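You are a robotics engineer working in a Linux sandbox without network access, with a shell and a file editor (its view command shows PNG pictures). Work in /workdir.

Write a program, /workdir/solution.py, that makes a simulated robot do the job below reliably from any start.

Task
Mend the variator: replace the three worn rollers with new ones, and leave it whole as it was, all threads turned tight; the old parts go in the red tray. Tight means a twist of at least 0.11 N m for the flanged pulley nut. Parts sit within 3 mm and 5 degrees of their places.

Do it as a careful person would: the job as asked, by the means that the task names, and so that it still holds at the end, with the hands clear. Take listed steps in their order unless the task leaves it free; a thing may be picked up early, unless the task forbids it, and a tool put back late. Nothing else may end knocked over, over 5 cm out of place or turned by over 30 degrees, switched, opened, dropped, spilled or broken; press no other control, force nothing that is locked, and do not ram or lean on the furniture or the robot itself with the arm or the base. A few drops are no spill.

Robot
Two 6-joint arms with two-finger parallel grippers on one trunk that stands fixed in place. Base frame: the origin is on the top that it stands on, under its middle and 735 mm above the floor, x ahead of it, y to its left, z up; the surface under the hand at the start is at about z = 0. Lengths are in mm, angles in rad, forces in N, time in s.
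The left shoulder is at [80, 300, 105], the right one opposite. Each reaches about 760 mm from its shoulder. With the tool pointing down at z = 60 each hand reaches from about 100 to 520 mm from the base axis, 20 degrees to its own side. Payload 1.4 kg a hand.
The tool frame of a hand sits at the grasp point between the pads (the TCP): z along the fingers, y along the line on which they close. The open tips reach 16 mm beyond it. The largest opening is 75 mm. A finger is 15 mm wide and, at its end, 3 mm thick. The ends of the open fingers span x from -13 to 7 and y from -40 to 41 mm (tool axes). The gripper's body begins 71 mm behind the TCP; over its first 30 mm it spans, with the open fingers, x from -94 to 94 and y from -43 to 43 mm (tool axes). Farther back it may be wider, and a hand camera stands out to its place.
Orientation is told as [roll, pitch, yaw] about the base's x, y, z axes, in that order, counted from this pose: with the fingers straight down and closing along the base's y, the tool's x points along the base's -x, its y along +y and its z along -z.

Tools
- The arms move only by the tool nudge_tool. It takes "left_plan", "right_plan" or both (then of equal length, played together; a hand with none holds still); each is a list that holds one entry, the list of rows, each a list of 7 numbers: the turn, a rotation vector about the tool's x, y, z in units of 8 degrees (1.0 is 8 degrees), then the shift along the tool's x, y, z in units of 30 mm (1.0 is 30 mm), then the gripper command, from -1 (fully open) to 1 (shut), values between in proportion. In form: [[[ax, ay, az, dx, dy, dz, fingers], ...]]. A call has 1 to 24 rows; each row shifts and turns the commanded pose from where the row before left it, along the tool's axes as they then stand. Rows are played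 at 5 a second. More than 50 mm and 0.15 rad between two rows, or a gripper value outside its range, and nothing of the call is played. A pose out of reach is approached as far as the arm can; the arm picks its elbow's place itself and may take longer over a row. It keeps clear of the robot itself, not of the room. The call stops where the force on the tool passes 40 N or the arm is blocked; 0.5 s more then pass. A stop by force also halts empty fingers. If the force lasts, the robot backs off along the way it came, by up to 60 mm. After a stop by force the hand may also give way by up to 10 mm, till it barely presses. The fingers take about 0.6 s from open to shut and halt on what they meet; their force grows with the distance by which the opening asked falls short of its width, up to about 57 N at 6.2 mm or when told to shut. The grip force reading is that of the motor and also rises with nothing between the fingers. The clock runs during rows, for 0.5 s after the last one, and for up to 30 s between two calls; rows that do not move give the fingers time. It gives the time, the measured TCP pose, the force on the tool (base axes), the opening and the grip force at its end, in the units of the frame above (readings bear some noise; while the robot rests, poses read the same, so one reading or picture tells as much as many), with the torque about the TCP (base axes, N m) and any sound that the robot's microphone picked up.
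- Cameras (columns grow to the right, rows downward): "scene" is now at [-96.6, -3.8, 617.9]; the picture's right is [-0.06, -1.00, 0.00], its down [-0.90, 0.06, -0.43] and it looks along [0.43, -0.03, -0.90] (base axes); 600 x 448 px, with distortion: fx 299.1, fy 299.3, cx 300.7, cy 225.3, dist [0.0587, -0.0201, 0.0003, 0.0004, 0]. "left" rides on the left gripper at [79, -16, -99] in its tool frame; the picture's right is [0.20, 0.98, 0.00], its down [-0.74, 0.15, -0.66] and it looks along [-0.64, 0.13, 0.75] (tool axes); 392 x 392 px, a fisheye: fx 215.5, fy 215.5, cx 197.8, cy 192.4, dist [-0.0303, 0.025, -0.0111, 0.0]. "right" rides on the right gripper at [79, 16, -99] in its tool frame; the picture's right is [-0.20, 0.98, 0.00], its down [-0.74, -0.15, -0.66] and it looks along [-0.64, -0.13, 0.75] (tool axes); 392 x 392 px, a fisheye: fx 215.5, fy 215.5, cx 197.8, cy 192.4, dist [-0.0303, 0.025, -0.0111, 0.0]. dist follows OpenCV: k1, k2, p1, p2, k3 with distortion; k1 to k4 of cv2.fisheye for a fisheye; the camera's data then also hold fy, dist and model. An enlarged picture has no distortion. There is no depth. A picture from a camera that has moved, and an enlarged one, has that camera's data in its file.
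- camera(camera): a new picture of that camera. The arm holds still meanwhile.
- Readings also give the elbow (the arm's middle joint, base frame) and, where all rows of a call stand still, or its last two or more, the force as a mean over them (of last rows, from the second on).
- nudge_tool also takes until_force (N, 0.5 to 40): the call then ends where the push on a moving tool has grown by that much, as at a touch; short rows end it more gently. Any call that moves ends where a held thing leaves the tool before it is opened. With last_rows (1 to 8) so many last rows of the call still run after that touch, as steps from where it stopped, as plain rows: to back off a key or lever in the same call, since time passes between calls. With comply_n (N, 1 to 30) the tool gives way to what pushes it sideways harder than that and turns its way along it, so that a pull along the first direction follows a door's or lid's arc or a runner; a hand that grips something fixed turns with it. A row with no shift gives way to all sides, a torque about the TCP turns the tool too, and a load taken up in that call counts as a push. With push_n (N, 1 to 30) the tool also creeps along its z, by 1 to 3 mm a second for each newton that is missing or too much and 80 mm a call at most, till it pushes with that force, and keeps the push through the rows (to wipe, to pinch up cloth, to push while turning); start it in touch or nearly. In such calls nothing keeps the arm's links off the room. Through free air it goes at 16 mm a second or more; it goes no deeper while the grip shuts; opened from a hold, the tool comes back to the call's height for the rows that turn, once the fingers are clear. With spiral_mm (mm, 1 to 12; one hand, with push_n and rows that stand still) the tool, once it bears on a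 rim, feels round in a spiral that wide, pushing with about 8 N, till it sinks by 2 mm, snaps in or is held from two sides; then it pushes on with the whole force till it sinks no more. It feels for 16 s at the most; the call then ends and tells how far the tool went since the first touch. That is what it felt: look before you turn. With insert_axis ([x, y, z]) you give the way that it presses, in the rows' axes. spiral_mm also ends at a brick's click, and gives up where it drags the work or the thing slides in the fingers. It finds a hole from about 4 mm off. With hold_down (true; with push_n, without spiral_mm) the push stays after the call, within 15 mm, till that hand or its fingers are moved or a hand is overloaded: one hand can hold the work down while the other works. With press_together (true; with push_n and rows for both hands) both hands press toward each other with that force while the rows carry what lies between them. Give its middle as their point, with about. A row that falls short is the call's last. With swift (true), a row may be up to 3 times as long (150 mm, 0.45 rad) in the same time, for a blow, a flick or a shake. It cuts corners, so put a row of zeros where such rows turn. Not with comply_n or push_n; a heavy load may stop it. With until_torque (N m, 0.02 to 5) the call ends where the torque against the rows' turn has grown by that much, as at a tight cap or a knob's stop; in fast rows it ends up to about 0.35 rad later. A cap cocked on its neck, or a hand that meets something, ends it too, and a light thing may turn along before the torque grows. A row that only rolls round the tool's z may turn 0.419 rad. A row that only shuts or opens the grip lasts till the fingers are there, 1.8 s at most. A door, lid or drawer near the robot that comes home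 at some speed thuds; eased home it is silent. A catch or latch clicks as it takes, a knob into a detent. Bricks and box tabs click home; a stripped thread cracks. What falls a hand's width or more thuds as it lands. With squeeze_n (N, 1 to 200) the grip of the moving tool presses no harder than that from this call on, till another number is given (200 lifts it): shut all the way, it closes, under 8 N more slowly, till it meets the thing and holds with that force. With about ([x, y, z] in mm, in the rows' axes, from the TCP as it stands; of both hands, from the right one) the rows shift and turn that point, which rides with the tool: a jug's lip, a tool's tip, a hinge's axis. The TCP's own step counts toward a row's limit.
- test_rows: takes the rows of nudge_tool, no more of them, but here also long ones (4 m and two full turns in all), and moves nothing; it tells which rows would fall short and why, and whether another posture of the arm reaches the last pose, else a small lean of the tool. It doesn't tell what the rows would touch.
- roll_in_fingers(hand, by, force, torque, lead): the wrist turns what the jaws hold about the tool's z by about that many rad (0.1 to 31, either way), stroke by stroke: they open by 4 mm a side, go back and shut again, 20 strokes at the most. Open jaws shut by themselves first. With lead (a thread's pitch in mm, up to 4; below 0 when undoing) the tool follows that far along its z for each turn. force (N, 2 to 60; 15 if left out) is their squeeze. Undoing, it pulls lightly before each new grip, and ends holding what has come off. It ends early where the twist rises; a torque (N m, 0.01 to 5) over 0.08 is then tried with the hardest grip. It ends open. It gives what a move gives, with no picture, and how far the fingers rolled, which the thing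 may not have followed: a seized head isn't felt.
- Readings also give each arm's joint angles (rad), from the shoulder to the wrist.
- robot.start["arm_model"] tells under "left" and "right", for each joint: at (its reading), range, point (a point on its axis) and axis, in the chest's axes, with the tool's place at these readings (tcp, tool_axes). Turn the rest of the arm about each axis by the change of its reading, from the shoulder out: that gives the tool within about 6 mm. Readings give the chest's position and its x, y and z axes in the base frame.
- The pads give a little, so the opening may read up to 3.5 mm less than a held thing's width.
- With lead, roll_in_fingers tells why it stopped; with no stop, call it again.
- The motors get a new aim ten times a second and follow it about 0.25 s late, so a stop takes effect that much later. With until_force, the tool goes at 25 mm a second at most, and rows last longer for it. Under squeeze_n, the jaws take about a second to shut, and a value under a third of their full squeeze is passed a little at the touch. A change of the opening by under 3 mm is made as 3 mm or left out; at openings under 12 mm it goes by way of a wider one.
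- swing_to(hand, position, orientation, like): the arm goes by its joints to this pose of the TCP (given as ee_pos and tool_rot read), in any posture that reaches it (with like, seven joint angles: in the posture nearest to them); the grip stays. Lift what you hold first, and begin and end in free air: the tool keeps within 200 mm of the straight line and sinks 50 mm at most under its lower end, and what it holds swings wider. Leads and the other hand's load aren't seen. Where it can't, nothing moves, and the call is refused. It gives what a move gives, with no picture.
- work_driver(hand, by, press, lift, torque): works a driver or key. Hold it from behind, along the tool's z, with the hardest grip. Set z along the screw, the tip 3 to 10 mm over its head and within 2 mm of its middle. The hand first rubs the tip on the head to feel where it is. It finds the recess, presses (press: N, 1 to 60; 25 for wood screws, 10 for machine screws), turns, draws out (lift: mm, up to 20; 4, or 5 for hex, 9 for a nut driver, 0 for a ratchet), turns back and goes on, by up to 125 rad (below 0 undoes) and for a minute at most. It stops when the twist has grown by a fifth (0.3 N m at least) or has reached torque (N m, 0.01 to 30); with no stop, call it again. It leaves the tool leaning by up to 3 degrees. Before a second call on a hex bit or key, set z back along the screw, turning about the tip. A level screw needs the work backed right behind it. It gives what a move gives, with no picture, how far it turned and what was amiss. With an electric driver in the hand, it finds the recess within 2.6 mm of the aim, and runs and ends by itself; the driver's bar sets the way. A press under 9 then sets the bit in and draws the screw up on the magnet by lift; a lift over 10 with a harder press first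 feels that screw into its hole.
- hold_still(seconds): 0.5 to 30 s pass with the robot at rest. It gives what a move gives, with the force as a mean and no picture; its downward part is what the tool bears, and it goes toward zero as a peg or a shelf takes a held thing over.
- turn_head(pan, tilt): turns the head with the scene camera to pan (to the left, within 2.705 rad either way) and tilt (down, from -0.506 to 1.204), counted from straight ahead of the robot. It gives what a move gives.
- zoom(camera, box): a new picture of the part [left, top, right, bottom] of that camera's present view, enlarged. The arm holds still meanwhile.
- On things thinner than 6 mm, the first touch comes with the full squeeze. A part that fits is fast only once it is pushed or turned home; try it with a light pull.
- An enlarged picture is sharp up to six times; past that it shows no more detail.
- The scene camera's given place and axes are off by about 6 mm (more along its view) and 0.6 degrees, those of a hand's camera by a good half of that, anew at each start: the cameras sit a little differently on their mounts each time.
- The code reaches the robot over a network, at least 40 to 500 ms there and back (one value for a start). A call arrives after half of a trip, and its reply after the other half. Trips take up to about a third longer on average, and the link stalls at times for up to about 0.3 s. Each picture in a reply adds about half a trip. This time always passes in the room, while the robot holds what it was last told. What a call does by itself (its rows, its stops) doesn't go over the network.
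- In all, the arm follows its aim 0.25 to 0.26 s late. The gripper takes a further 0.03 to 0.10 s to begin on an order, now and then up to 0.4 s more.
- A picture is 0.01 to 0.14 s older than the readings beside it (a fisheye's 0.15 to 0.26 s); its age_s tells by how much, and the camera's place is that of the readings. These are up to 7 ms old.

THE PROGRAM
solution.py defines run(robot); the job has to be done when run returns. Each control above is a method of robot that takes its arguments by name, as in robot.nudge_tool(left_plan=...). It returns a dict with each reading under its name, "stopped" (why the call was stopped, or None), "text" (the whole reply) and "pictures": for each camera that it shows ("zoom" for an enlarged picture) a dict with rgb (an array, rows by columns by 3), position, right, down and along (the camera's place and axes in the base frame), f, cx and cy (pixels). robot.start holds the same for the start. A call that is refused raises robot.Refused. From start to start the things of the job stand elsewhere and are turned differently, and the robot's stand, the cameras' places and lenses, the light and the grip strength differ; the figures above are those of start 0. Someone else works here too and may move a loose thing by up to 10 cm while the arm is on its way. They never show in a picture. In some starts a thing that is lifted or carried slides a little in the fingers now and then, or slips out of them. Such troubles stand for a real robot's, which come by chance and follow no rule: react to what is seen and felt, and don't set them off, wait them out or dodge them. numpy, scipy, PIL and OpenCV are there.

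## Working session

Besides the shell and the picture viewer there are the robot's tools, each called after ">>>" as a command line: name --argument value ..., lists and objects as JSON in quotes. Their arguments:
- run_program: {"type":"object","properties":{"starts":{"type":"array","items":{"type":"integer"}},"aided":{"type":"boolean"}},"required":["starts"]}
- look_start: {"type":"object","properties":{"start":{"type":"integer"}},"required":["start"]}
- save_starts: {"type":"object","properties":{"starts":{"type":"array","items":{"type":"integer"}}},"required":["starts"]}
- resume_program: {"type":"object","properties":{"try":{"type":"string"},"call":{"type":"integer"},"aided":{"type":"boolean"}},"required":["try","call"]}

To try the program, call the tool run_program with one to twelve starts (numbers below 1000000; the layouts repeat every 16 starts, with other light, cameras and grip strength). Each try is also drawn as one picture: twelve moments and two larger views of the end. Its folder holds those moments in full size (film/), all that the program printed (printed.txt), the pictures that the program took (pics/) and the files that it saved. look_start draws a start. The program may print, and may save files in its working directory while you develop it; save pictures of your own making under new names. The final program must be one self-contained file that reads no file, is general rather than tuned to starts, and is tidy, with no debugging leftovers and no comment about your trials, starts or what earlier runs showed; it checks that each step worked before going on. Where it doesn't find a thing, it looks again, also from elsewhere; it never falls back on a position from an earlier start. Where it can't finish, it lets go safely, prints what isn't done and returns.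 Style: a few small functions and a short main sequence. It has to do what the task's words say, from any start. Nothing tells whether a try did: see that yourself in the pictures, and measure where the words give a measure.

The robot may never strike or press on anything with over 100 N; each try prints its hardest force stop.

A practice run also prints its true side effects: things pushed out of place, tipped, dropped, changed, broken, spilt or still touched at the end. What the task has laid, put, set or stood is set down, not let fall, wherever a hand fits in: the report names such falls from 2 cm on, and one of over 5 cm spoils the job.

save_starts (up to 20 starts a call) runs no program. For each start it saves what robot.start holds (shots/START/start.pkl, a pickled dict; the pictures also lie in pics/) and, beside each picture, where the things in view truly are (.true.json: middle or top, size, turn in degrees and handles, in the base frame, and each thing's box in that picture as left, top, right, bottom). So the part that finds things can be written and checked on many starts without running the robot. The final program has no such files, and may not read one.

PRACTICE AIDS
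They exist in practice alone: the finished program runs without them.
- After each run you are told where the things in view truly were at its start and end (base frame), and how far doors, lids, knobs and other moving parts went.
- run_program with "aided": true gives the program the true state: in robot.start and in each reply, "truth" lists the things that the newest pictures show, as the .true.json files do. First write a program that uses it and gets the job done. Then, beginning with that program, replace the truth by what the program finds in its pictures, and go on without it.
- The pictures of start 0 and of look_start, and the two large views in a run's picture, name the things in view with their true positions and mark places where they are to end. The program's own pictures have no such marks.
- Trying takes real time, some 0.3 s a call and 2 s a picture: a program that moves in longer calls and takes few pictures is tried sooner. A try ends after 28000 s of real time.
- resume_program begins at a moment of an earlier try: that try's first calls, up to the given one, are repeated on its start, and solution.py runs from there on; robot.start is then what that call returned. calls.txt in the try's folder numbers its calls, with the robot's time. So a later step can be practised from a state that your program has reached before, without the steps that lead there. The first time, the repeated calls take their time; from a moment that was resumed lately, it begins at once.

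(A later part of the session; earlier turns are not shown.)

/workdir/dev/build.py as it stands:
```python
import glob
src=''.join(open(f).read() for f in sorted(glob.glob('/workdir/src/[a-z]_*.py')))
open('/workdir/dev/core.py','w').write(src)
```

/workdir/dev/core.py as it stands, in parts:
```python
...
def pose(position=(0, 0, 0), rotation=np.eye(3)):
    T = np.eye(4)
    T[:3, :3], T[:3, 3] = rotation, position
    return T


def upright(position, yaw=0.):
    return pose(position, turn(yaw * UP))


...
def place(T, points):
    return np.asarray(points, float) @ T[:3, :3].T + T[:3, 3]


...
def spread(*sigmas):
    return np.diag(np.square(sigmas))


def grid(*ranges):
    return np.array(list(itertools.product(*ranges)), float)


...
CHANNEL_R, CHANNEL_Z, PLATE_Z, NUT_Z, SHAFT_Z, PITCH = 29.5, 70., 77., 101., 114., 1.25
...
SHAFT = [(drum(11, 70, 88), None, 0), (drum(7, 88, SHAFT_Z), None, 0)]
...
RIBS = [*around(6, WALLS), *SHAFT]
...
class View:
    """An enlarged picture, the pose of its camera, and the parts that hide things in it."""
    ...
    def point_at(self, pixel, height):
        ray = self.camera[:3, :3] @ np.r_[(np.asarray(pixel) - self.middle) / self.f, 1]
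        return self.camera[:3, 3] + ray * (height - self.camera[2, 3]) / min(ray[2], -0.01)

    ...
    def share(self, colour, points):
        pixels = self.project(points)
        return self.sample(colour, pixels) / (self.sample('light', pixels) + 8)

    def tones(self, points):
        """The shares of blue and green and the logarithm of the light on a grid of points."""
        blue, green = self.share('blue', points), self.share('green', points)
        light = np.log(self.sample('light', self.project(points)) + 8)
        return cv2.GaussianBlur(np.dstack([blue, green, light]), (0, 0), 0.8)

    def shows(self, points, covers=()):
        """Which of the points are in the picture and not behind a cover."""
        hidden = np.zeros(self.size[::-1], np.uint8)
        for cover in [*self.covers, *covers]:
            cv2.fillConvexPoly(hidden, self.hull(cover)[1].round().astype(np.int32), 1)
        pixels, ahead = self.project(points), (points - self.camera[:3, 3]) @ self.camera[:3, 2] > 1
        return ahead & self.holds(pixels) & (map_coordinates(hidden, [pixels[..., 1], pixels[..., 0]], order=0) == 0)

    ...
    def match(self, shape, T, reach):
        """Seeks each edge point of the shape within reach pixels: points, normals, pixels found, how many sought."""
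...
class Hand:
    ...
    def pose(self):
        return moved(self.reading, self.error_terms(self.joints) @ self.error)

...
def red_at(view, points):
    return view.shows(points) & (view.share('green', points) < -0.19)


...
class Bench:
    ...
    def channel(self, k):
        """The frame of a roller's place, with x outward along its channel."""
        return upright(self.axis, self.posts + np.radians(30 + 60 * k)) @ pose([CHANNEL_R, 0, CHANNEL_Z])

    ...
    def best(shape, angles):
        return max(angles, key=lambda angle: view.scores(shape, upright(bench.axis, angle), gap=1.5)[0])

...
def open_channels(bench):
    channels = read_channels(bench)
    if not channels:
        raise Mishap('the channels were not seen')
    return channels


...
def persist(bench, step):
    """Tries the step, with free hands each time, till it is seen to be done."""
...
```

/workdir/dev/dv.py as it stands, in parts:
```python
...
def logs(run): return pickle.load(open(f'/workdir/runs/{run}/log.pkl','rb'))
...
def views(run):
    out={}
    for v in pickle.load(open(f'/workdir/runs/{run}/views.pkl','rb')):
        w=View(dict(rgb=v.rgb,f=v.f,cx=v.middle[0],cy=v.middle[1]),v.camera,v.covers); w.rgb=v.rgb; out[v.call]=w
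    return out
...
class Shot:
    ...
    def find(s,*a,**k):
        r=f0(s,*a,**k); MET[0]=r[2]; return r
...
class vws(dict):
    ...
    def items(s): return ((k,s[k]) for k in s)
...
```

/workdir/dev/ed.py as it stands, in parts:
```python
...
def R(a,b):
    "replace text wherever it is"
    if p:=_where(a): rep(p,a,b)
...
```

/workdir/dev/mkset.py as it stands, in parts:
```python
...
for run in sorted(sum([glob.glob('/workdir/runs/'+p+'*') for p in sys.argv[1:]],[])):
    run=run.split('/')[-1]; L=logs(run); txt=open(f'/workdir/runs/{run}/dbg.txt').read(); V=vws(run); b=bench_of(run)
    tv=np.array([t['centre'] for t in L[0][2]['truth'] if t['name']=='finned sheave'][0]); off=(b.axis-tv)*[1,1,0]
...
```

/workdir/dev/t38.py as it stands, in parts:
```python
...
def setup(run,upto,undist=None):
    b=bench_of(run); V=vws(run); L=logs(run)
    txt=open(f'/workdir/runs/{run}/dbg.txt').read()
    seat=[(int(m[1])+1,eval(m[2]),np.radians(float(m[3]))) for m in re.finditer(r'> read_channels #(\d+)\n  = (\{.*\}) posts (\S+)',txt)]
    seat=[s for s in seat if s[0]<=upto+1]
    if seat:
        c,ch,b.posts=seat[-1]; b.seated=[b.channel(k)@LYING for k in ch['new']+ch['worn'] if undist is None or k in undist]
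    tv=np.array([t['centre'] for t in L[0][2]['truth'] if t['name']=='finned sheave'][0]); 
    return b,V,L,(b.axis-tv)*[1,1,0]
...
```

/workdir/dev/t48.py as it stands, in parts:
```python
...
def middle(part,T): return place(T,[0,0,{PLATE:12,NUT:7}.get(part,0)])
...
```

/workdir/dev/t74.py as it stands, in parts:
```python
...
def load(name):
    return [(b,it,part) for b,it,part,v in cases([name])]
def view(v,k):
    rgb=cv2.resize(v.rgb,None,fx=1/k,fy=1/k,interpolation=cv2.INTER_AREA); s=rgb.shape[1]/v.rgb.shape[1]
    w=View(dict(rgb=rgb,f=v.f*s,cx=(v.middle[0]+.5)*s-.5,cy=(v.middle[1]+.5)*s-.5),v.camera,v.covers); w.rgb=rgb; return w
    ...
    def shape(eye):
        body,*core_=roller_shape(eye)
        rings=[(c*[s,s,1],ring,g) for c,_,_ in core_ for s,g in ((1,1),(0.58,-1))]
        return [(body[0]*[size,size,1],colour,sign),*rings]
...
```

```bash
cd /workdir; cat src/f_job.py src/g_main.py; cat dev/ed.py; cat dev/t74.py
```

```text
# ---------------------------------------------------------------- the rollers
# Each step of the job is one try: it looks first, tells if the step is done, and else does the next piece of it.

def read_channels(bench):
    """Which channels the head sees with a 'new' or a 'worn' roller in place, or 'none'; None if they are covered."""
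    view, channels, before = bench.close_view(), dict(new=[], worn=[], none=[]), bench.posts

    def best(shape, angles):
        return max(angles, key=lambda angle: view.scores(shape, upright(bench.axis, angle), gap=1.5)[0])

    walls = best(RIBS, np.radians(np.arange(0, 60, 0.4)))
    bench.posts += wrap(best(POSTS, (walls, walls + np.pi / 3)) - before, 2 * np.pi / 3)
    for k in range(6):
        points = place(bench.channel(k), grid(np.arange(-5, 6), np.arange(-5, 6), [7]))
        shown = view.shows(points, [bench.axis + part[0] for part in SHAFT])
        green, blue = (np.median(view.share(colour, points[shown | ~shown.any()])) for colour in ('green', 'blue'))
        kind = 'new' if green > 0.25 else 'worn' if blue < bench.wood[0] + 0.37 else 'none'
        channels['none' if k in bench.askew else kind].append(k)
    if not channels['new']:
        bench.posts = before
        return None
    bench.seated = [bench.channel(k) @ LYING for k in channels['new'] + channels['worn']]
    return channels


def open_channels(bench):
    channels = read_channels(bench)
    if not channels:
        raise Mishap('the channels were not seen')
    return channels


def channel_grip(bench, hand, k):
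    """The best pose, in the channel's frame, in which this hand can hold a roller by its ends there, or None."""
    frame, ways = bench.channel(k), []
    shut, wide = hand_points(15, 6), hand_points(22, 6)
    for pitch, flip in grid(np.radians(np.arange(-28, 29, 4)), (0, np.pi)):
        grip = hand_pose((0, 0, 0), flip, pitch, short=2 + 5 * abs(np.tan(pitch)))
        room = min(*bench.clearance(place(frame @ grip, shut)), *1.5 + bench.clearance(place(frame @ grip, wide)), 3.5)
        ways.append((2 * abs(pitch) - room, grip))
    for cost, grip in sorted(ways, key=lambda way: way[0]):
        if cost < 0 and hand.reaches(frame @ grip, moved(frame @ grip, 24 * UP), slack=0.05):
            return grip
    return None


def ways_in(bench, hands, channels):
    """The pairs of a hand and a channel that it can work in."""
    ways = [(hand, k) for hand in hands for k in channels if channel_grip(bench, hand, k) is not None]
    if not ways:
        raise Mishap('a channel is out of reach')
    return ways


def enter_channel(bench, hand, k):
    """Brings the fingers, with or without a roller, down into the channel. Tells whether they got there."""
    grip = channel_grip(bench, hand, k)
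    if grip is None:
        raise Mishap('a channel is out of reach')
    hand.travel(bench.channel(k) @ pose([6, 0, 32]) @ grip)
    if hand.part:
        hand.measure_held()
        grip = moved(grip, [1, 0, 0] - (grip @ hand.held)[:3, 3])
        grip = moved(grip, max(0, 1 - place(grip, hand_points(15))[:, 2].min()) * UP)
    for height, near in ((22, 2), (14.5, 0.8)):
        view = bench.sight(hand)
        T, _, met = view.find(RIBS, [upright(bench.axis, bench.posts)], spread(0.2, 0.2, 0.2, 1e-3, 1e-3, 0.08))
        bench.posts += wrap(heading(T[:3, 0]) - bench.posts) * (met > 0.4)
        hand.go(bench.channel(k) @ pose(height * UP) @ grip, near)
    return hand.lower(bench.channel(k) @ grip)


def leave_channel(bench, hand, k):
    hand.lift(16, 6)
    hand.follow([hand.pose, hand.leaned(moved(hand.pose, 16 * UP + 6 * bench.channel(k)[:3, 0]))], 8)


def grip_in_channel(bench, hand, k):
    """Grips the roller in this channel by its ends. If that fails, the next try takes it for a loose one."""
    bench.use(hand).open_to(22)
    enter_channel(bench, hand, k)
    bench.unfilled.add(k)
    bench.askew.add(k)
    hand.take(NEW.width)
    bench.askew.remove(k)


def let_go_in_channel(bench, hand, k):
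    hand.open_to(22)
    bench.unfilled.discard(k)
    leave_channel(bench, hand, k)


def lay_in_tray(bench, hand, tray):
    """Lays the carried roller down in the tray, which the head saw at this point."""
    upper, ways = hand_points(32, 25), []
    for rank, spot in enumerate(tray_spots(look_down(bench, hand, hand_pose(tray, hand.bearing(tray))))):
        for pitch, angle in grid(np.arange(-0.6, 0.45, 0.1), (0, 0.7, -0.7, 1.4, -1.4)):
            G = hand_pose(spot + 15 * UP, hand.bearing(spot) + angle, pitch, short=2)
            ways.append((bench.crowding(place(G, upper)) / 10 + abs(pitch) + 0.1 * abs(angle) + 0.1 * rank, G))
    for _, G in sorted(ways, key=lambda way: way[0]):
        if bench.clearance(place(G, upper)).min() > 9 and hand.allows(G, hand.load + 12):
            break
    else:
        raise Mishap('the tray is out of reach')
    hand.travel(moved(G, 35 * UP))
    below = place(G, TIP * UP) + drum(12, -6)
    view = hand.look(below)
    if red_at(view, below).sum() < 0.7 * view.shows(below).sum():
        raise Mishap('the tray is not under the hand')
    hand.go(G)
    hand.open_to(hand.load + 12)
    bench.binned += 1
    hand.lift(40, 15)


def take_out_worn_rollers(bench):
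    worn = open_channels(bench)['worn']
    if not worn and bench.binned >= 3:
        return True
    tray = tray_spots(bench.overview)[0]
    hands = sorted(bench.hands, key=lambda hand: apart(hand.pivots[0], tray))
    bench.takers = hands[:1]
    if len(worn) + bench.binned < 3:
        bench.askew.clear()
        T = seek(bench, WORN)
        if T is None:
            bench.binned += 1
            return print('A worn roller that slipped is not on the table; it may not be in the tray.')
        hand = pick(bench, WORN, T)
    else:
        hand, k = ways_in(bench, hands, worn)[0]
        grip_in_channel(bench, hand, k)
        hand.carry(WORN, bench.channel(k) @ LYING, hand.pose)
        leave_channel(bench, hand, k)
    return lay_in_tray(bench, hand, tray) if hand in bench.takers else set_aside(bench, hand)


def put_in_new_rollers(bench):
    channels = open_channels(bench)
    if fallen_in := bench.unfilled.intersection(channels['new']):
        hand, k = ways_in(bench, bench.hands, fallen_in)[0]
        grip_in_channel(bench, hand, k)
        return let_go_in_channel(bench, hand, k)
    if len(channels['new']) == 6:
        return True
    ways = dict(reversed(ways_in(bench, bench.hands, channels['none'])))
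    bench.takers = list(ways)
    bench.askew.clear()
    if hand := fetch(bench, NEW):
        for _ in range(3):
            if enter_channel(bench, hand, ways[hand]):
                return let_go_in_channel(bench, hand, ways[hand])
            leave_channel(bench, hand, ways[hand])
        raise Mishap('a new roller does not go into its channel')
    return False


# ---------------------------------------------------------------- the ramp plate and the nut

def on_shaft(bench, part, *heights):
    """The part's pose on the shaft, at about one of these heights, as the hand above it sees it; or None."""
    bench.sight(bench.main)
    guesses = [T for height in heights for T in turns_of(part, upright(bench.axis + height * UP))]
    return bench.main.spot(part, guesses, spread(0.5, 0.5, 1.5, 0.01, 0.01, 0.06))


def look_at_shaft(bench, part):
    """Brings the open hand over the shaft and gives the pose of the part on it, or None."""
    hand = bench.use(bench.main)
    hand.open_to(part.width + SPARE)
    hand.travel(hand_pose(bench.axis + (NUT_Z + 26) * UP, hand.bearing(bench.axis) - 1.35))
    return on_shaft(bench, part, *(NUT_Z if part is NUT else PLATE_Z) + np.arange(0, 13, 4))


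def put_over_shaft(bench, seat, entry):
    """Lowers the carried part over the shaft, from the entry's height to its seat."""
    hand = bench.main

    def at(height):
        return moved(seat, (height - seat[2, 3]) * UP) @ np.linalg.inv(hand.held)

    hand.travel(at(SHAFT_Z + 8))
    for _ in range(4):
        hand.measure_held()
        for height, near in ((entry + 7, 1.5), (entry + 4, 0.7)):
            bench.sight(hand)
            hand.go(at(height), near)
        if hand.lower(at(seat[2, 3])):
            hand.part = None
            return
        hand.lift(entry + 8 - (hand.pose @ hand.held)[2, 3])
    raise Mishap(f'the {hand.part.name} does not go over the shaft')


def lift_plate(bench, plate):
    """Takes the plate off the shaft by its hub and sets it aside."""
    hand, hub = bench.main, bench.axis + (plate[2, 3] + HUB_GRIP) * UP
    ways = [hand_pose(hub, hand.bearing(hub) + angle) for angle in (-1.4, 1.4)]
    G = max(ways, key=lambda G: min(0.1, hand.solve(moved(G, 32 * UP))[1]))
    hand.travel(moved(G, 32 * UP))
    for height in (12, 0):
        bench.sight(hand)
        hand.go(moved(G, height * UP), 1.2)
    hand.take(PLATE.width)
    hand.carry(PLATE, plate, hand.pose)
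    bench.plated = False
    hand.lift(PLATE_Z + 32 - plate[2, 3], 4)
    set_aside(bench, hand)


def take_off_plate(bench):
    if read_channels(bench):
        bench.turn += wrap(bench.posts - bench.turn, PLATE.period)
    elif (plate := look_at_shaft(bench, PLATE)) is not None:
        bench.turn = heading(plate[:3, 0])
        return lift_plate(bench, plate)
    return clear_away(bench, PLATE)


def put_on_plate(bench):
    hand, bench.takers = bench.main, [bench.main]
    plate = None if read_channels(bench) else look_at_shaft(bench, PLATE)
    if plate is not None:
        bench.plated = True
        return plate[2, 3] < PLATE_Z + 2.5 or lift_plate(bench, plate)
    if fetch(bench, PLATE):
        off = wrap(bench.posts - bench.turn, PLATE.period)
        seats = [upright(bench.axis + PLATE_Z * UP, bench.turn + off + k * PLATE.period) for k in (0, 1, -1)]
        seat = max(seats, key=lambda seat: min(0, hand.solve(moved(seat, 32 * UP) @ np.linalg.inv(hand.held))[1]))
        put_over_shaft(bench, seat, SHAFT_Z - 10)
        if abs(off) > 0.035:
            hand.follow([hand.pose, moved(hand.pose, np.r_[np.zeros(5), -off])], swing=0.03)
            bench.posts -= off
        hand.open_to(PLATE.width + SPARE)
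    return False


def nut_grip(bench, height, yaw):
    return hand_pose(bench.axis + (height + NUT_GRIP) * UP, yaw)


def grip_nut(bench, nut, way):
    """Turns the open hand back round the nut and grips two flats. Gives the hand's yaw."""
    hand = bench.main
    middle = hand.bearing(bench.axis)
    now = middle + wrap(heading(hand.pose[:3, 1]) - np.pi / 2 - middle)
    first = middle - 1.35 * way
    first += wrap(heading(nut[:3, 0]) - first, NUT.period)
    level = hand.pose[2, 3] - TIP - NUT_GRIP
    level = level if level > nut[2, 3] + 5 else nut[2, 3]
    count = int(abs(first - now) / 0.137) + 2
    hand.follow([hand.pose] + [nut_grip(bench, level, yaw) for yaw in np.linspace(now, first, count)[1:]])
    hand.go(nut_grip(bench, nut[2, 3], first), 1.2)
    hand.take(NUT.width)
    return first


def turn_nut(bench, nut, first, way, **options):
    """Turns the gripped nut as far as the wrist goes, up (way 1) or down (-1). Gives its pose and why it stopped."""
    hand, lead = bench.main, PITCH / (2 * np.pi)
    by = hand.bearing(bench.axis) + way * np.pi / 2 - first
    angles = np.linspace(0, by, int(abs(by) / 0.137) + 2)
    stopped = hand.follow([nut_grip(bench, nut[2, 3] + lead * angle, first + angle) for angle in angles], **options)
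    by += wrap(heading(hand.pose[:3, 1]) - np.pi / 2 - first - by)
    return upright(nut[:3, 3] + lead * by * UP, first + by), stopped


def comes_off(hand, nut):
    """Pulls lightly at the gripped nut, and lifts it off if it follows."""
    before = hand.pose
    hand.lift(5)
    if hand.pose[2, 3] < before[2, 3] + 2.5:
        hand.follow([moved(before, 5 * UP), before])
        return False
    hand.carry(NUT, nut, before)
    hand.lift(20, 5)
    return True


def resists(hand):
    """Twists the gripped nut on in small steps and tells whether it bears TIGHT."""
    for _ in range(5):
        hand.play([pose(), upright((0, 0, 0), 0.04)])
        if hand.tell('ft_torque')[2] > TIGHT:
            return True
    return False


def take_off_nut(bench):
    hand, nut = bench.main, look_at_shaft(bench, NUT)
    if nut is None:
        return clear_away(bench, NUT)
    for stroke in range(24):
        nut, _ = turn_nut(bench, nut, grip_nut(bench, nut, 1), 1)
        if nut[2, 3] > THREAD_Z - 1 and comes_off(hand, nut):
            return set_aside(bench, hand)
        hand.open_to(NUT.width + SPARE)
        if stroke % 4 == 0 and (nut := on_shaft(bench, NUT, nut[2, 3])) is None:
            break
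    raise Mishap('the nut has not come off')


def start_nut(bench):
    """Sets the nut on the shaft and gives it a first half turn."""
    if hand := fetch(bench, NUT):
        first = hand.bearing(bench.axis) + np.pi / 2
        yaw = heading((hand_pose((0, 0, 0), first) @ hand.held)[:3, 0])
        put_over_shaft(bench, upright(bench.axis + THREAD_Z * UP, yaw), SHAFT_Z)
        turn_nut(bench, hand.pose @ hand.held, first, -1, until_torque=0.25)
        hand.open_to(NUT.width + SPARE)


def screw_on_nut(bench):
    hand, nut = bench.main, look_at_shaft(bench, NUT)
    if nut is None:
        return start_nut(bench)
    if bench.tight:
        if nut[2, 3] > NUT_Z + 3:
            raise Trouble('the nut is stuck above its seat')
        return True
    for stroke in range(24):
        near, first = nut[2, 3] < NUT_Z + 1.5, grip_nut(bench, nut, -1)
        nut, stopped = turn_nut(bench, nut, first, -1, swing=0.05 if near else 0.138, until_torque=0.25)
        bench.tight = bool(stopped) and resists(hand)
        hand.open_to(NUT.width + SPARE)
        if bench.tight:
            return False
        if (stroke % 4 == 3 or near or stopped) and (nut := on_shaft(bench, NUT, nut[2, 3])) is None:
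            break
    raise Mishap('the nut has not got tight')


# ---------------------------------------------------------------- the job

STEPS = [(take_off_nut, 'take the nut off'), (take_off_plate, 'take the ramp plate off'),
         (take_out_worn_rollers, 'lay the worn rollers in the tray'), (put_in_new_rollers, 'put the new rollers in'),
         (put_on_plate, 'put the ramp plate on'), (screw_on_nut, 'screw the nut tight')]


def persist(bench, step):
    """Tries the step, with free hands each time, till it is seen to be done."""
    mishaps = 0
    for _ in range(24):
        try:
            free_hands(bench)
            bench.survey()
            if step(bench):
                return
        except (Mishap, bench.robot.Refused, ValueError) as mishap:
            print(f'A try failed: {mishap}.')
            mishaps += 1
            if mishaps == 10:
                break
    raise Trouble('too many tries failed')


def run(robot):
    bench, left = None, list(STEPS)
    try:
        bench = Bench(robot)
        while left:
            persist(bench, left[0][0])
            left.pop(0)
        print('The variator is mended.')
    except (Trouble, robot.Refused) as trouble:
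        print(f'Stopped: {trouble}. Not done: {", ".join(words for _, words in left)}.')
    for _ in range(3 if bench else 0):
        with suppress(Mishap, robot.Refused, ValueError):
            free_hands(bench)
import os; os.chdir('/workdir')
def sub(p,a,b,new):
    s=open(p).read(); i=s.index(a); j=s.index(b,i) if b else len(s); open(p,'w').write(s[:i]+new+s[j:])
def rep(p,a,b):
    s=open(p).read(); assert a in s,a; open(p,'w').write(s.replace(a,b))
A,B,C,D,E,F,G=sorted(__import__('glob').glob('src/[a-g]_*.py'))
def _where(a):
    hits=[p for p in (A,B,C,D,E,F,G) if a in open(p).read()]
    if len(hits)!=1: print('!!! NOT APPLIED',len(hits),a[:70].replace('\n','|')); return None
    return hits[0]
def R(a,b):
    "replace text wherever it is"
    if p:=_where(a): rep(p,a,b)
def S(a,b,new):
    "replace from a up to b wherever it is"
    if p:=_where(a): sub(p,a,b,new)
import t48
from t48 import *
C=None
def load(name):
    return [(b,it,part) for b,it,part,v in cases([name])]
def view(v,k):
    rgb=cv2.resize(v.rgb,None,fx=1/k,fy=1/k,interpolation=cv2.INTER_AREA); s=rgb.shape[1]/v.rgb.shape[1]
    w=View(dict(rgb=rgb,f=v.f*s,cx=(v.middle[0]+.5)*s-.5,cy=(v.middle[1]+.5)*s-.5),v.camera,v.covers); w.rgb=rgb; return w
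def judge(it,T):
    if it['true'] is None: return 'none','ok' if T is None else 'FALSE',0
    z=it['true'][2]; kind='cup' if z>55 else 'lie' if abs(z-10)<.6 or 13<z<21 else 'stand' if z<8.6 else 'other'
    if T is None: return kind,'MISS',0
    tilt=np.degrees(np.arccos(abs(T[2,2]).clip(0,1))); e=abs(np.degrees(wrap(heading(T[:3,2])-np.radians(it['yaw']+90),np.pi)))
    bad={'lie':tilt<80 or e>10,'stand':tilt>10}.get(kind,False) or np.linalg.norm(T[:3,3]-it['true'])>(8 if kind=='cup' else 11)
    return kind,'WRONG' if bad else 'ok',T[2,3]-z
def score(C,k=1,tag='',pics=False):
    R=collections.Counter(); Z=[]; t0=time.time(); ims=[]
    for b,it,part in C:
        v=view(it['view'],k); T=fit(b,it,part,v); kind,res,dz=judge(it,T); R[kind+' '+res]+=1
        if res=='ok' and kind!='none': Z.append(dz)
        if pics and res!='ok':
            c=it['at'] if it['true'] is None else it['true']; sc=2*k; u=(v.project(c)+.5)*sc-.5; s=sc*v.f*22/np.linalg.norm(c-v.camera[:3,3])
            im=cv2.getRectSubPix(overlay(v.rgb,v,[] if T is None else [(part.shape,T)],sc,1.5),(int(2*s),int(2*s)),tuple(map(float,u)))
            ims.append(label(cv2.resize(im,(230,230),interpolation=cv2.INTER_AREA),f"{it['run'][-3:]}:{it['call']} {res[0]} z{c[2]:.0f}>{'-' if T is None else round(T[2,3])}"))
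    print(tag,k,dict(sorted(R.items())),'dz %.1f+-%.1f'%(np.mean(Z),np.std(Z)),'%.0fs'%(time.time()-t0),flush=True)
    if ims: tile(ims[:18],6)
def mkshape(sign,size=0.96,colour='warm',ring='warm'):
    def shape(eye):
        body,*core_=roller_shape(eye)
        rings=[(c*[s,s,1],ring,g) for c,_,_ in core_ for s,g in ((1,1),(0.58,-1))]
        return [(body[0]*[size,size,1],colour,sign),*rings]
    return shape
if __name__=='__main__':
    C=load('worn roller')
    for sign,k in ((0,1),(-1,1),(-1,2),(-1,3)):
        WORN.shape=mkshape(sign); score(C,k,f'sign{sign}')
```

```bash
cd /workdir; cp -r src dev/src_v5b; cat > /tmp/e1.py <<'EOF'
import sys; sys.path.insert(0,'/workdir/dev')
from ed import *
R("""            mask &= darkness > np.where(tones[..., 0] > 0.11, 0.2, 0.35)
""","""            mask &= darkness > np.where(tones[..., 0] > 0.11, 0.2, 0.35)
            mask &= ~binary_fill_holes(red_at(view, points))
""")
R("""        points = place(bench.channel(k), grid(np.arange(-5, 6), np.arange(-5, 6), [7]))
        shown = view.shows(points, [bench.axis + part[0] for part in SHAFT])
        green, blue = (np.median(view.share(colour, points[shown | ~shown.any()])) for colour in ('green', 'blue'))
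        kind = 'new' if green > 0.25 else 'worn' if blue < bench.wood[0] + 0.37 else 'none'
""","""        green, blue = shares_in(k, 'green', 8), shares_in(k, 'blue', 5)
        kind = 'new' if np.mean(green > 0.25) > 0.3 else 'worn' if np.median(blue) < bench.wood[0] + 0.37 else 'none'
""")
R("""    walls = best(RIBS, np.radians(np.arange(0, 60, 0.4)))
""","""    def shares_in(k, colour, half):
        points = place(bench.channel(k), grid(*[np.arange(-half, half + 1)] * 2, [7]))
        shown = view.shows(points, [bench.axis + part[0] for part in SHAFT])
        return view.share(colour, points[shown | ~shown.any()])

    walls = best(RIBS, np.radians(np.arange(0, 60, 0.4)))
""")
R("""    channels = open_channels(bench)
    if fallen_in :=""","""    channels = open_channels(bench)
    if channels['worn']:
        bench.binned = 3 - len(channels['worn'])
        return persist(bench, take_out_worn_rollers)
    if fallen_in :=""")
R("""    return [(body[0] * [0.96, 0.96, 1], 'warm', 0), *rings]""","""    return [(body[0] * [0.96, 0.96, 1], 'warm', -1), *rings]""")
EOF
python3 /tmp/e1.py; python3 dev/build.py; ls runs | tail -30; cat dev/dv.py | head -150
```

```text
036_start124
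036_start125
036_start126
036_start127
036_start128
036_start129
037_start0
038_start117
038_start121
038_start126
038_start127
039_start14
040_start1
040_start2
042_start128
043_start128
044_start200
044_start201
044_start203
044_start204
044_start206
044_start208
044_start211
044_start215
045_start210
045_start212
045_start213
045_start216
045_start218
045_start219
"""dev helpers on top of core"""
from core import *
import pickle
np.set_printoptions(precision=2,suppress=True,linewidth=200)
def logs(run): return pickle.load(open(f'/workdir/runs/{run}/log.pkl','rb'))
def readpose(r,side): return pose(r[side+'_ee_pos'],Rotation.from_euler('xyz',r[side+'_tool_rot']).as_matrix()@DOWN)
def zooms(run):
    last=None
    for i,(n,kw,r) in enumerate(logs(run)):
        if 'left_ee_pos' in r: last=r
        if n=='zoom': yield i,kw,r['pictures']['zoom'],last
def overlay(rgb,v,items,sc=2,gain=1.):
    im=cv2.resize(np.clip(rgb*float(gain),0,255).astype(np.uint8),None,fx=sc,fy=sc,interpolation=cv2.INTER_CUBIC)
    k=0
    for shape,T in items:
        for P,n,c,s in v.outline(shape,T):
            col=[(255,0,0),(0,255,255),(255,255,0),(255,0,255)][k%4]; k+=1
            for u in (v.project(P)+.5)*sc-.5: cv2.circle(im,(int(round(u[0]*4)),int(round(u[1]*4))),4,col,-1,cv2.LINE_AA,2)
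    return im
def tile(ims,cols,out='/workdir/pics/a.png'):
    h=max(i.shape[0] for i in ims);w=max(i.shape[1] for i in ims)
    W=np.zeros((h*((len(ims)+cols-1)//cols),w*min(cols,len(ims)),3),np.uint8)
    for k,i in enumerate(ims):
        if i.ndim==2: i=np.dstack([i]*3)
        W[k//cols*h:k//cols*h+i.shape[0],k%cols*w:k%cols*w+i.shape[1]]=i
    cv2.imwrite(out,W[...,::-1])
def six(s): return np.r_[s[:3],np.degrees(s[3:])]
class Rec:
    def __init__(s,robot): s._r=robot; s.start=robot.start; s.Refused=robot.Refused; s.log=[('start',{},robot.start)]
    def __getattr__(s,n):
        f=getattr(s._r,n)
        def g(**kw):
            r=f(**kw); s.log.append((n,kw,r)); return r
        return g
    def save(s): pickle.dump(s.log,open('log.pkl','wb'))
LOG=[]
def say(*a):
    if not LOG: LOG.append(open('dbg.txt','w'))
    print(*a,file=LOG[0],flush=True)
def show(h,tag='',ref=None):
    r=h.reply; T=h.pose; tip=place(T,[0,0,TIP])-(0 if ref is None else ref[:3,3])
    say(tag,'t',r['time'],'tip',tip,'rpy',np.degrees(Rotation.from_matrix(T[:3,:3]@DOWN).as_euler('xyz')),'F',h.tell('ft_force'),'T',h.tell('ft_torque'),'w',h.opening,h.tell('grip_force'),'q4,6',h.joints[[3,5]],r['stopped'] or '')
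def truth(r,name): return [t for t in r['truth'] if name in t['name']]
def extra(r):
    return [l for l in r['text'].split('\n') if not l.startswith(('left_','right_','chest','head pan','time','left joints','right joints','truth'))]
class Resume(Rec):
    """answers the first n calls from an earlier log, then goes live"""
    def __init__(s,robot,run,n):
        s._r=robot; s.Refused=getattr(robot,'Refused',ValueError); s.old=logs(run); s.start=s.old[0][2]; s.log=[s.old[0]]; s.n=n
    def __getattr__(s,n):
        def g(**kw):
            i=len(s.log)
            if i<=s.n:
                m,k,r=s.old[i]; assert m==n,(i,m,n); kw=k
            else: r=getattr(s._r,n)(**kw)
            s.log.append((n,kw,r)); return r
        return g
def views(run):
    out={}
    for v in pickle.load(open(f'/workdir/runs/{run}/views.pkl','rb')):
        w=View(dict(rgb=v.rgb,f=v.f,cx=v.middle[0],cy=v.middle[1]),v.camera,v.covers); w.rgb=v.rgb; out[v.call]=w
    return out
def rect(v,T,half,z=0,res=0.15,gain=1.,ticks=10):
    """picture laid on the plane z of frame T; x up, y left"""
    n=int(2*half/res); a=half-np.arange(n)*res
    X,Y=np.meshgrid(a,a,indexing='ij'); u=v.project(place(T,np.dstack([X,Y,X*0+z]))).astype(np.float32)
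    im=np.clip(cv2.remap(v.rgb,u[...,0],u[...,1],cv2.INTER_CUBIC)*float(gain),0,255).astype(np.uint8)
    if ticks:
        for x in np.arange(-(half//ticks)*ticks,half,ticks):
            for y in np.arange(-(half//ticks)*ticks,half,ticks): cv2.circle(im,(int(round((half-y)/res)),int(round((half-x)/res))),1,(255,0,0) if x and y else (0,255,255),-1)
    return im
class Shot:
    """a saved start as a robot whose zooms are cut from the one scene picture"""
    def __init__(s,k):
        import json,glob
        s.start=pickle.load(open(f'/workdir/shots/{k}/start.pkl','rb')); s.Refused=ValueError
        tr=json.load(open(glob.glob(f'/workdir/shots/{k}/pics/*scene.true.json')[0])); s.truth=tr if isinstance(tr,list) else tr['things']
    def camera(s,camera): return s.start
    def zoom(s,camera,box):
        p=s.start['pictures'][camera]; K=np.array([[p['f'],0,p['cx']],[0,p['fy'],p['cy']],[0,0,1]]); z=600/(box[2]-box[0])
        N=np.array([[p['f']*z,0,(p['cx']-box[0]+.5)*z-.5],[0,p['f']*z,(p['cy']-box[1]+.5)*z-.5],[0,0,1]])
        m=cv2.initUndistortRectifyMap(K,np.array(p['dist'],float),None,N,(600,448),cv2.CV_32FC1)
        return dict(pictures=dict(zoom=dict(p,rgb=cv2.remap(p['rgb'],*m,cv2.INTER_CUBIC),f=N[0,0],cx=N[0,2],cy=N[1,2])))
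import core,traceback,time as _time
VIEWS=[]
def trace(robot):
    """logs what the hands do; keeps all views"""
    H=core.Hand
    def wrapm(cls,name,after):
        old=getattr(cls,name)
        def f(s,*a,**k):
            try: r=old(s,*a,**k)
            except core.Mishap as e: say('   !!',name,e); raise
            after(s,r,a,k); return r
        setattr(cls,name,f)
    n=lambda: len(robot.log)-1
    def state(h):
        T=h.pose; return f"#{n()} t{h.reply['time']:.0f} {h.side[0]} tip{place(T,[0,0,TIP]).round(1)} rpy{np.degrees(Rotation.from_matrix(T[:3,:3]@DOWN).as_euler('xyz')).round(1)} F{h.tell('ft_force').round(0)} Tz{h.tell('ft_torque')[2]} w{h.opening} {h.reply['stopped'] or ''}"
    c0=H.call
    def call(s,name,**k):
        try: return c0(s,name,**k)
        finally:
            snd=[l for l in s.reply['text'].split('\n') if 'sound' in l.lower() or 'heard' in l.lower()]
            say('     ',state(s),len(list(k.values())[0][0]) if name=='nudge_tool' else name,{a:b for a,b in k.items() if 'plan' not in a} or '',snd or '')
    H.call=call
    wrapm(H,'go',lambda s,r,a,k: say('    go',k or '',a[1:] or '','miss',six(s.miss)))
    f0=core.View.find; MET=[0]
    def find(s,*a,**k):
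        r=f0(s,*a,**k); MET[0]=r[2]; return r
    core.View.find=find
    wrapm(H,'spot',lambda s,r,a,k: say(f'    spot {a[0].name} #{n()} met {MET[0]:.2f}',*(['None'] if r is None else ['at',r[:3,3].round(1),'z',r[:3,2],'yaw %.1f'%np.degrees(heading(r[:3,0])),'shift',six(step_to(a[1][0],r)).round(1)])))
    wrapm(H,'measure_held',lambda s,r,a,k: say('    held',s.held[:3,3],'z',s.held[:3,2]))
    wrapm(core.Bench,'spots',lambda s,r,a,k: say(f'    spots {a[0].name} #{n()}',[p.round().astype(int).tolist() for p in r]))
    i1=core.identify
    def identify(b,view,part,at):
        r=i1(b,view,part,at); say(f'    identify {part.name} #{view.call} at',at.round(),*(['None'] if r is None else ['->',r[:3,3].round(1),'z',r[:3,2]])); return r
    core.identify=identify
    s0=H.sight
    def sight(s,*a,**k):
        b=s.pose; r=s0(s,*a,**k); say(f'    sight #{n()} met {MET[0]:.2f} jump',six(step_to(b@pose([0,0,TIP]),s.pose@pose([0,0,TIP])))); return r
    H.sight=sight
    wrapm(H,'lower',lambda s,r,a,k: say('    lower',r,'miss',six(s.miss)))
    wrapm(H,'take',lambda s,r,a,k:0)
    wrapm(H,'allows',lambda s,r,a,k: say('    allows',r,s.side[0],place(a[0],[0,0,TIP]).round(),np.degrees(Rotation.from_matrix(a[0][:3,:3]@DOWN).as_euler('xyz')).round(),'open',round(a[1],1)))
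    i0=core.View.__init__
    def init(s,picture,camera,covers=()):
        i0(s,picture,camera,covers); s.rgb=picture['rgb']; s.call=n(); VIEWS.append(s); [v.__dict__.pop('colours',0) for v in VIEWS[:-5]]
    core.View.__init__=init
    import types; S0=list(core.STEPS)
    for name,f in list(vars(core).items()):
        if isinstance(f,types.FunctionType) and (f.__code__.co_varnames[:1]==('bench',) or name in('comes_off','resists')) and name not in('nut_grip','channel_grip','persist','holds','fit_for_work','open_channels','found','likely_places','visit','resting_places','grips','grip_costs','identify'):
            def g(*a,_f=f,_n=name,**k):
                say(f'> {_n}',*[x.name for x in a if isinstance(x,core.Part)],f'#{n()}')
                try: r=_f(*a,**k)
                except Exception as e:
                    if _n in [f.__name__ for f,_ in S0]+['free_hands']: say('!!!',_n,repr(e),'' if isinstance(e,core.Mishap) else traceback.format_exc())
                    raise
                if _n=='read_channels': say('  =',r,'posts',np.degrees(a[0].posts).round(1),'wood',a[0].wood)
                elif isinstance(r,np.ndarray) and r.shape==(4,4): say(f'  {_n} =',r[:3,3],'z',r[:3,2],'yaw %.1f'%np.degrees(heading(r[:3,0])))
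                elif isinstance(r,(bool,np.bool_)): say(f'  {_n} = {r}')
                return r
            setattr(core,name,g)
    core.STEPS[:]=[(getattr(core,f.__name__),w) for f,w in core.STEPS]
def slim(r):
    r=dict(r); r.pop('text',0) if 0 else 0; return r
def finish(robot):
    robot.save(); say('cpu',_time.process_time())
    import shutil; shutil.copy(core.__file__,'core.py')
    for v in VIEWS: v.__dict__.pop('colours',0)
    pickle.dump(VIEWS,open('views.pkl','wb'))
```

```bash
cd /workdir/dev; cat > t75.py <<'EOF'
from dv import *
import glob,ast,collections,sys
R=collections.defaultdict(list)
for run in sorted(glob.glob('/workdir/runs/04[45]_*')+glob.glob('/workdir/runs/038_*')+glob.glob('/workdir/runs/034_*')):
    run=run.split('/')[-1]
    try: L=open(f'/workdir/runs/{run}/dbg.txt').read().split('\n')
    except: continue
    raw={v.call:v for v in pickle.load(open(f'/workdir/runs/{run}/views.pkl','rb'))}
    log=logs(run); tr=[t for t in log[0][2]['truth'] if 'sheave' in t['name'] or 'variator' in t['name']]
    # axis from first view fit is not stored: refit from truth
    for i,l in enumerate(L):
        if l.startswith('> read_channels'):
            n=int(l.split('#')[1])+1; m=re.match(r"  = (\{.*\}) posts (\S+)",L[i+1])
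            if not m: continue
            ch=ast.literal_eval(m[1]); posts=np.radians(float(m[2])); v=raw[n]
            w=View(dict(rgb=v.rgb,f=v.f,cx=v.middle[0],cy=v.middle[1]),v.camera,v.covers)
            ax=w.point_at(np.array(v.rgb.shape[1::-1])/2,80)*[1,1,0]
            T,_,met=w.find(RIBS,[upright(ax,posts)],spread(3,3,.1,1e-3,1e-3,.01)); ax=T[:3,3]*[1,1,0]
            for kind,ks in ch.items():
                for k in ks:
                    fr=upright(ax,posts+np.radians(30+60*k))@pose([CHANNEL_R,0,CHANNEL_Z])
                    P=place(fr,grid(*[np.arange(-8,9)]*2,[7])); sh=w.shows(P,[ax+p[0] for p in SHAFT])
                    R[kind].append((np.mean(w.share('green',P[sh|~sh.any()])>.25),run[-12:],n,k,round(met,2)))
    del raw,log
for kind,x in R.items():
    x.sort(); print(kind,len(x),'low',[(round(a,2),*b) for a,*b in x[:6]] if kind=='new' else '', 'high',[(round(a,2),*b) for a,*b in x[-8:]] if kind!='new' else '')
EOF
timeout 550 python3 t75.py 2>&1 | cut -c1-700 | tail
```

```text
new 1227 low [(np.float64(0.68), '045_start219', 436, 0, np.float64(0.7)), (np.float64(0.69), '045_start219', 468, 0, np.float64(0.77)), (np.float64(0.69), '045_start219', 499, 0, np.float64(0.72)), (np.float64(0.73), '044_start200', 177, 4, np.float64(0.72)), (np.float64(0.73), '044_start200', 147, 4, np.float64(0.73)), (np.float64(0.73), '044_start200', 153, 4, np.float64(0.73))] high 
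worn 341 low  high [(np.float64(0.57), '045_start218', 392, 3, np.float64(0.68)), (np.float64(0.57), '045_start218', 394, 3, np.float64(0.67)), (np.float64(0.57), '045_start218', 396, 3, np.float64(0.67)), (np.float64(0.57), '045_start218', 398, 3, np.float64(0.67)), (np.float64(0.57), '045_start218', 402, 3, np.float64(0.67)), (np.float64(0.57), '045_start218', 404, 3, np.float64(0.67)), (np.float64(0.57), '045_start218', 400, 3, np.float64(0.68)), (np.float64(0.58), '045_start218', 359, 3, np.float64(0.72))]
none 442 low  high [(np.float64(0.09), '045_start218', 305, 1, np.float64(0.77)), (np.float64(0.41), '045_start213', 317, 1, np.float64(0.75)), (np.float64(0.69), '034_start52', 452, 1, np.float64(0.76)), (np.float64(0.69), '034_start52', 466, 1, np.float64(0.76)), (np.float64(0.69), '034_start52', 473, 1, np.float64(0.76)), (np.float64(0.7), '034_start52', 459, 1, np.float64(0.75)), (np.float64(0.71), '034_start52', 435, 1, np.float64(0.78)), (np.float64(0.82), '045_start219', 436, 5, np.float64(0.7))]
```

```bash
cd /workdir; python3 dev/build.py; cp dev/core.py solution.py; awk 'length>120' solution.py | head; python3 -m pyflakes solution.py 2>&1 | head; python3 - <<'EOF'
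import re,ast,collections
s=open('/workdir/solution.py').read()
t=ast.parse(s)
names=[n.name for n in ast.walk(t) if isinstance(n,(ast.FunctionDef,ast.ClassDef))]+[x.id for n in t.body if isinstance(n,ast.Assign) for tg in n.targets for x in ast.walk(tg) if isinstance(x,ast.Name)]
attrs={n.attr for n in ast.walk(t) if isinstance(n,ast.Attribute) and isinstance(n.ctx,ast.Store)}
print([n for n in set(names)|attrs if len(re.findall(r'\b'+n+r'\b',s))<2])
EOF
cp solution.py dev/v5c.py; cp -r src dev/src_v5c
```

```text
python3.13: No module named pyflakes
[]
```

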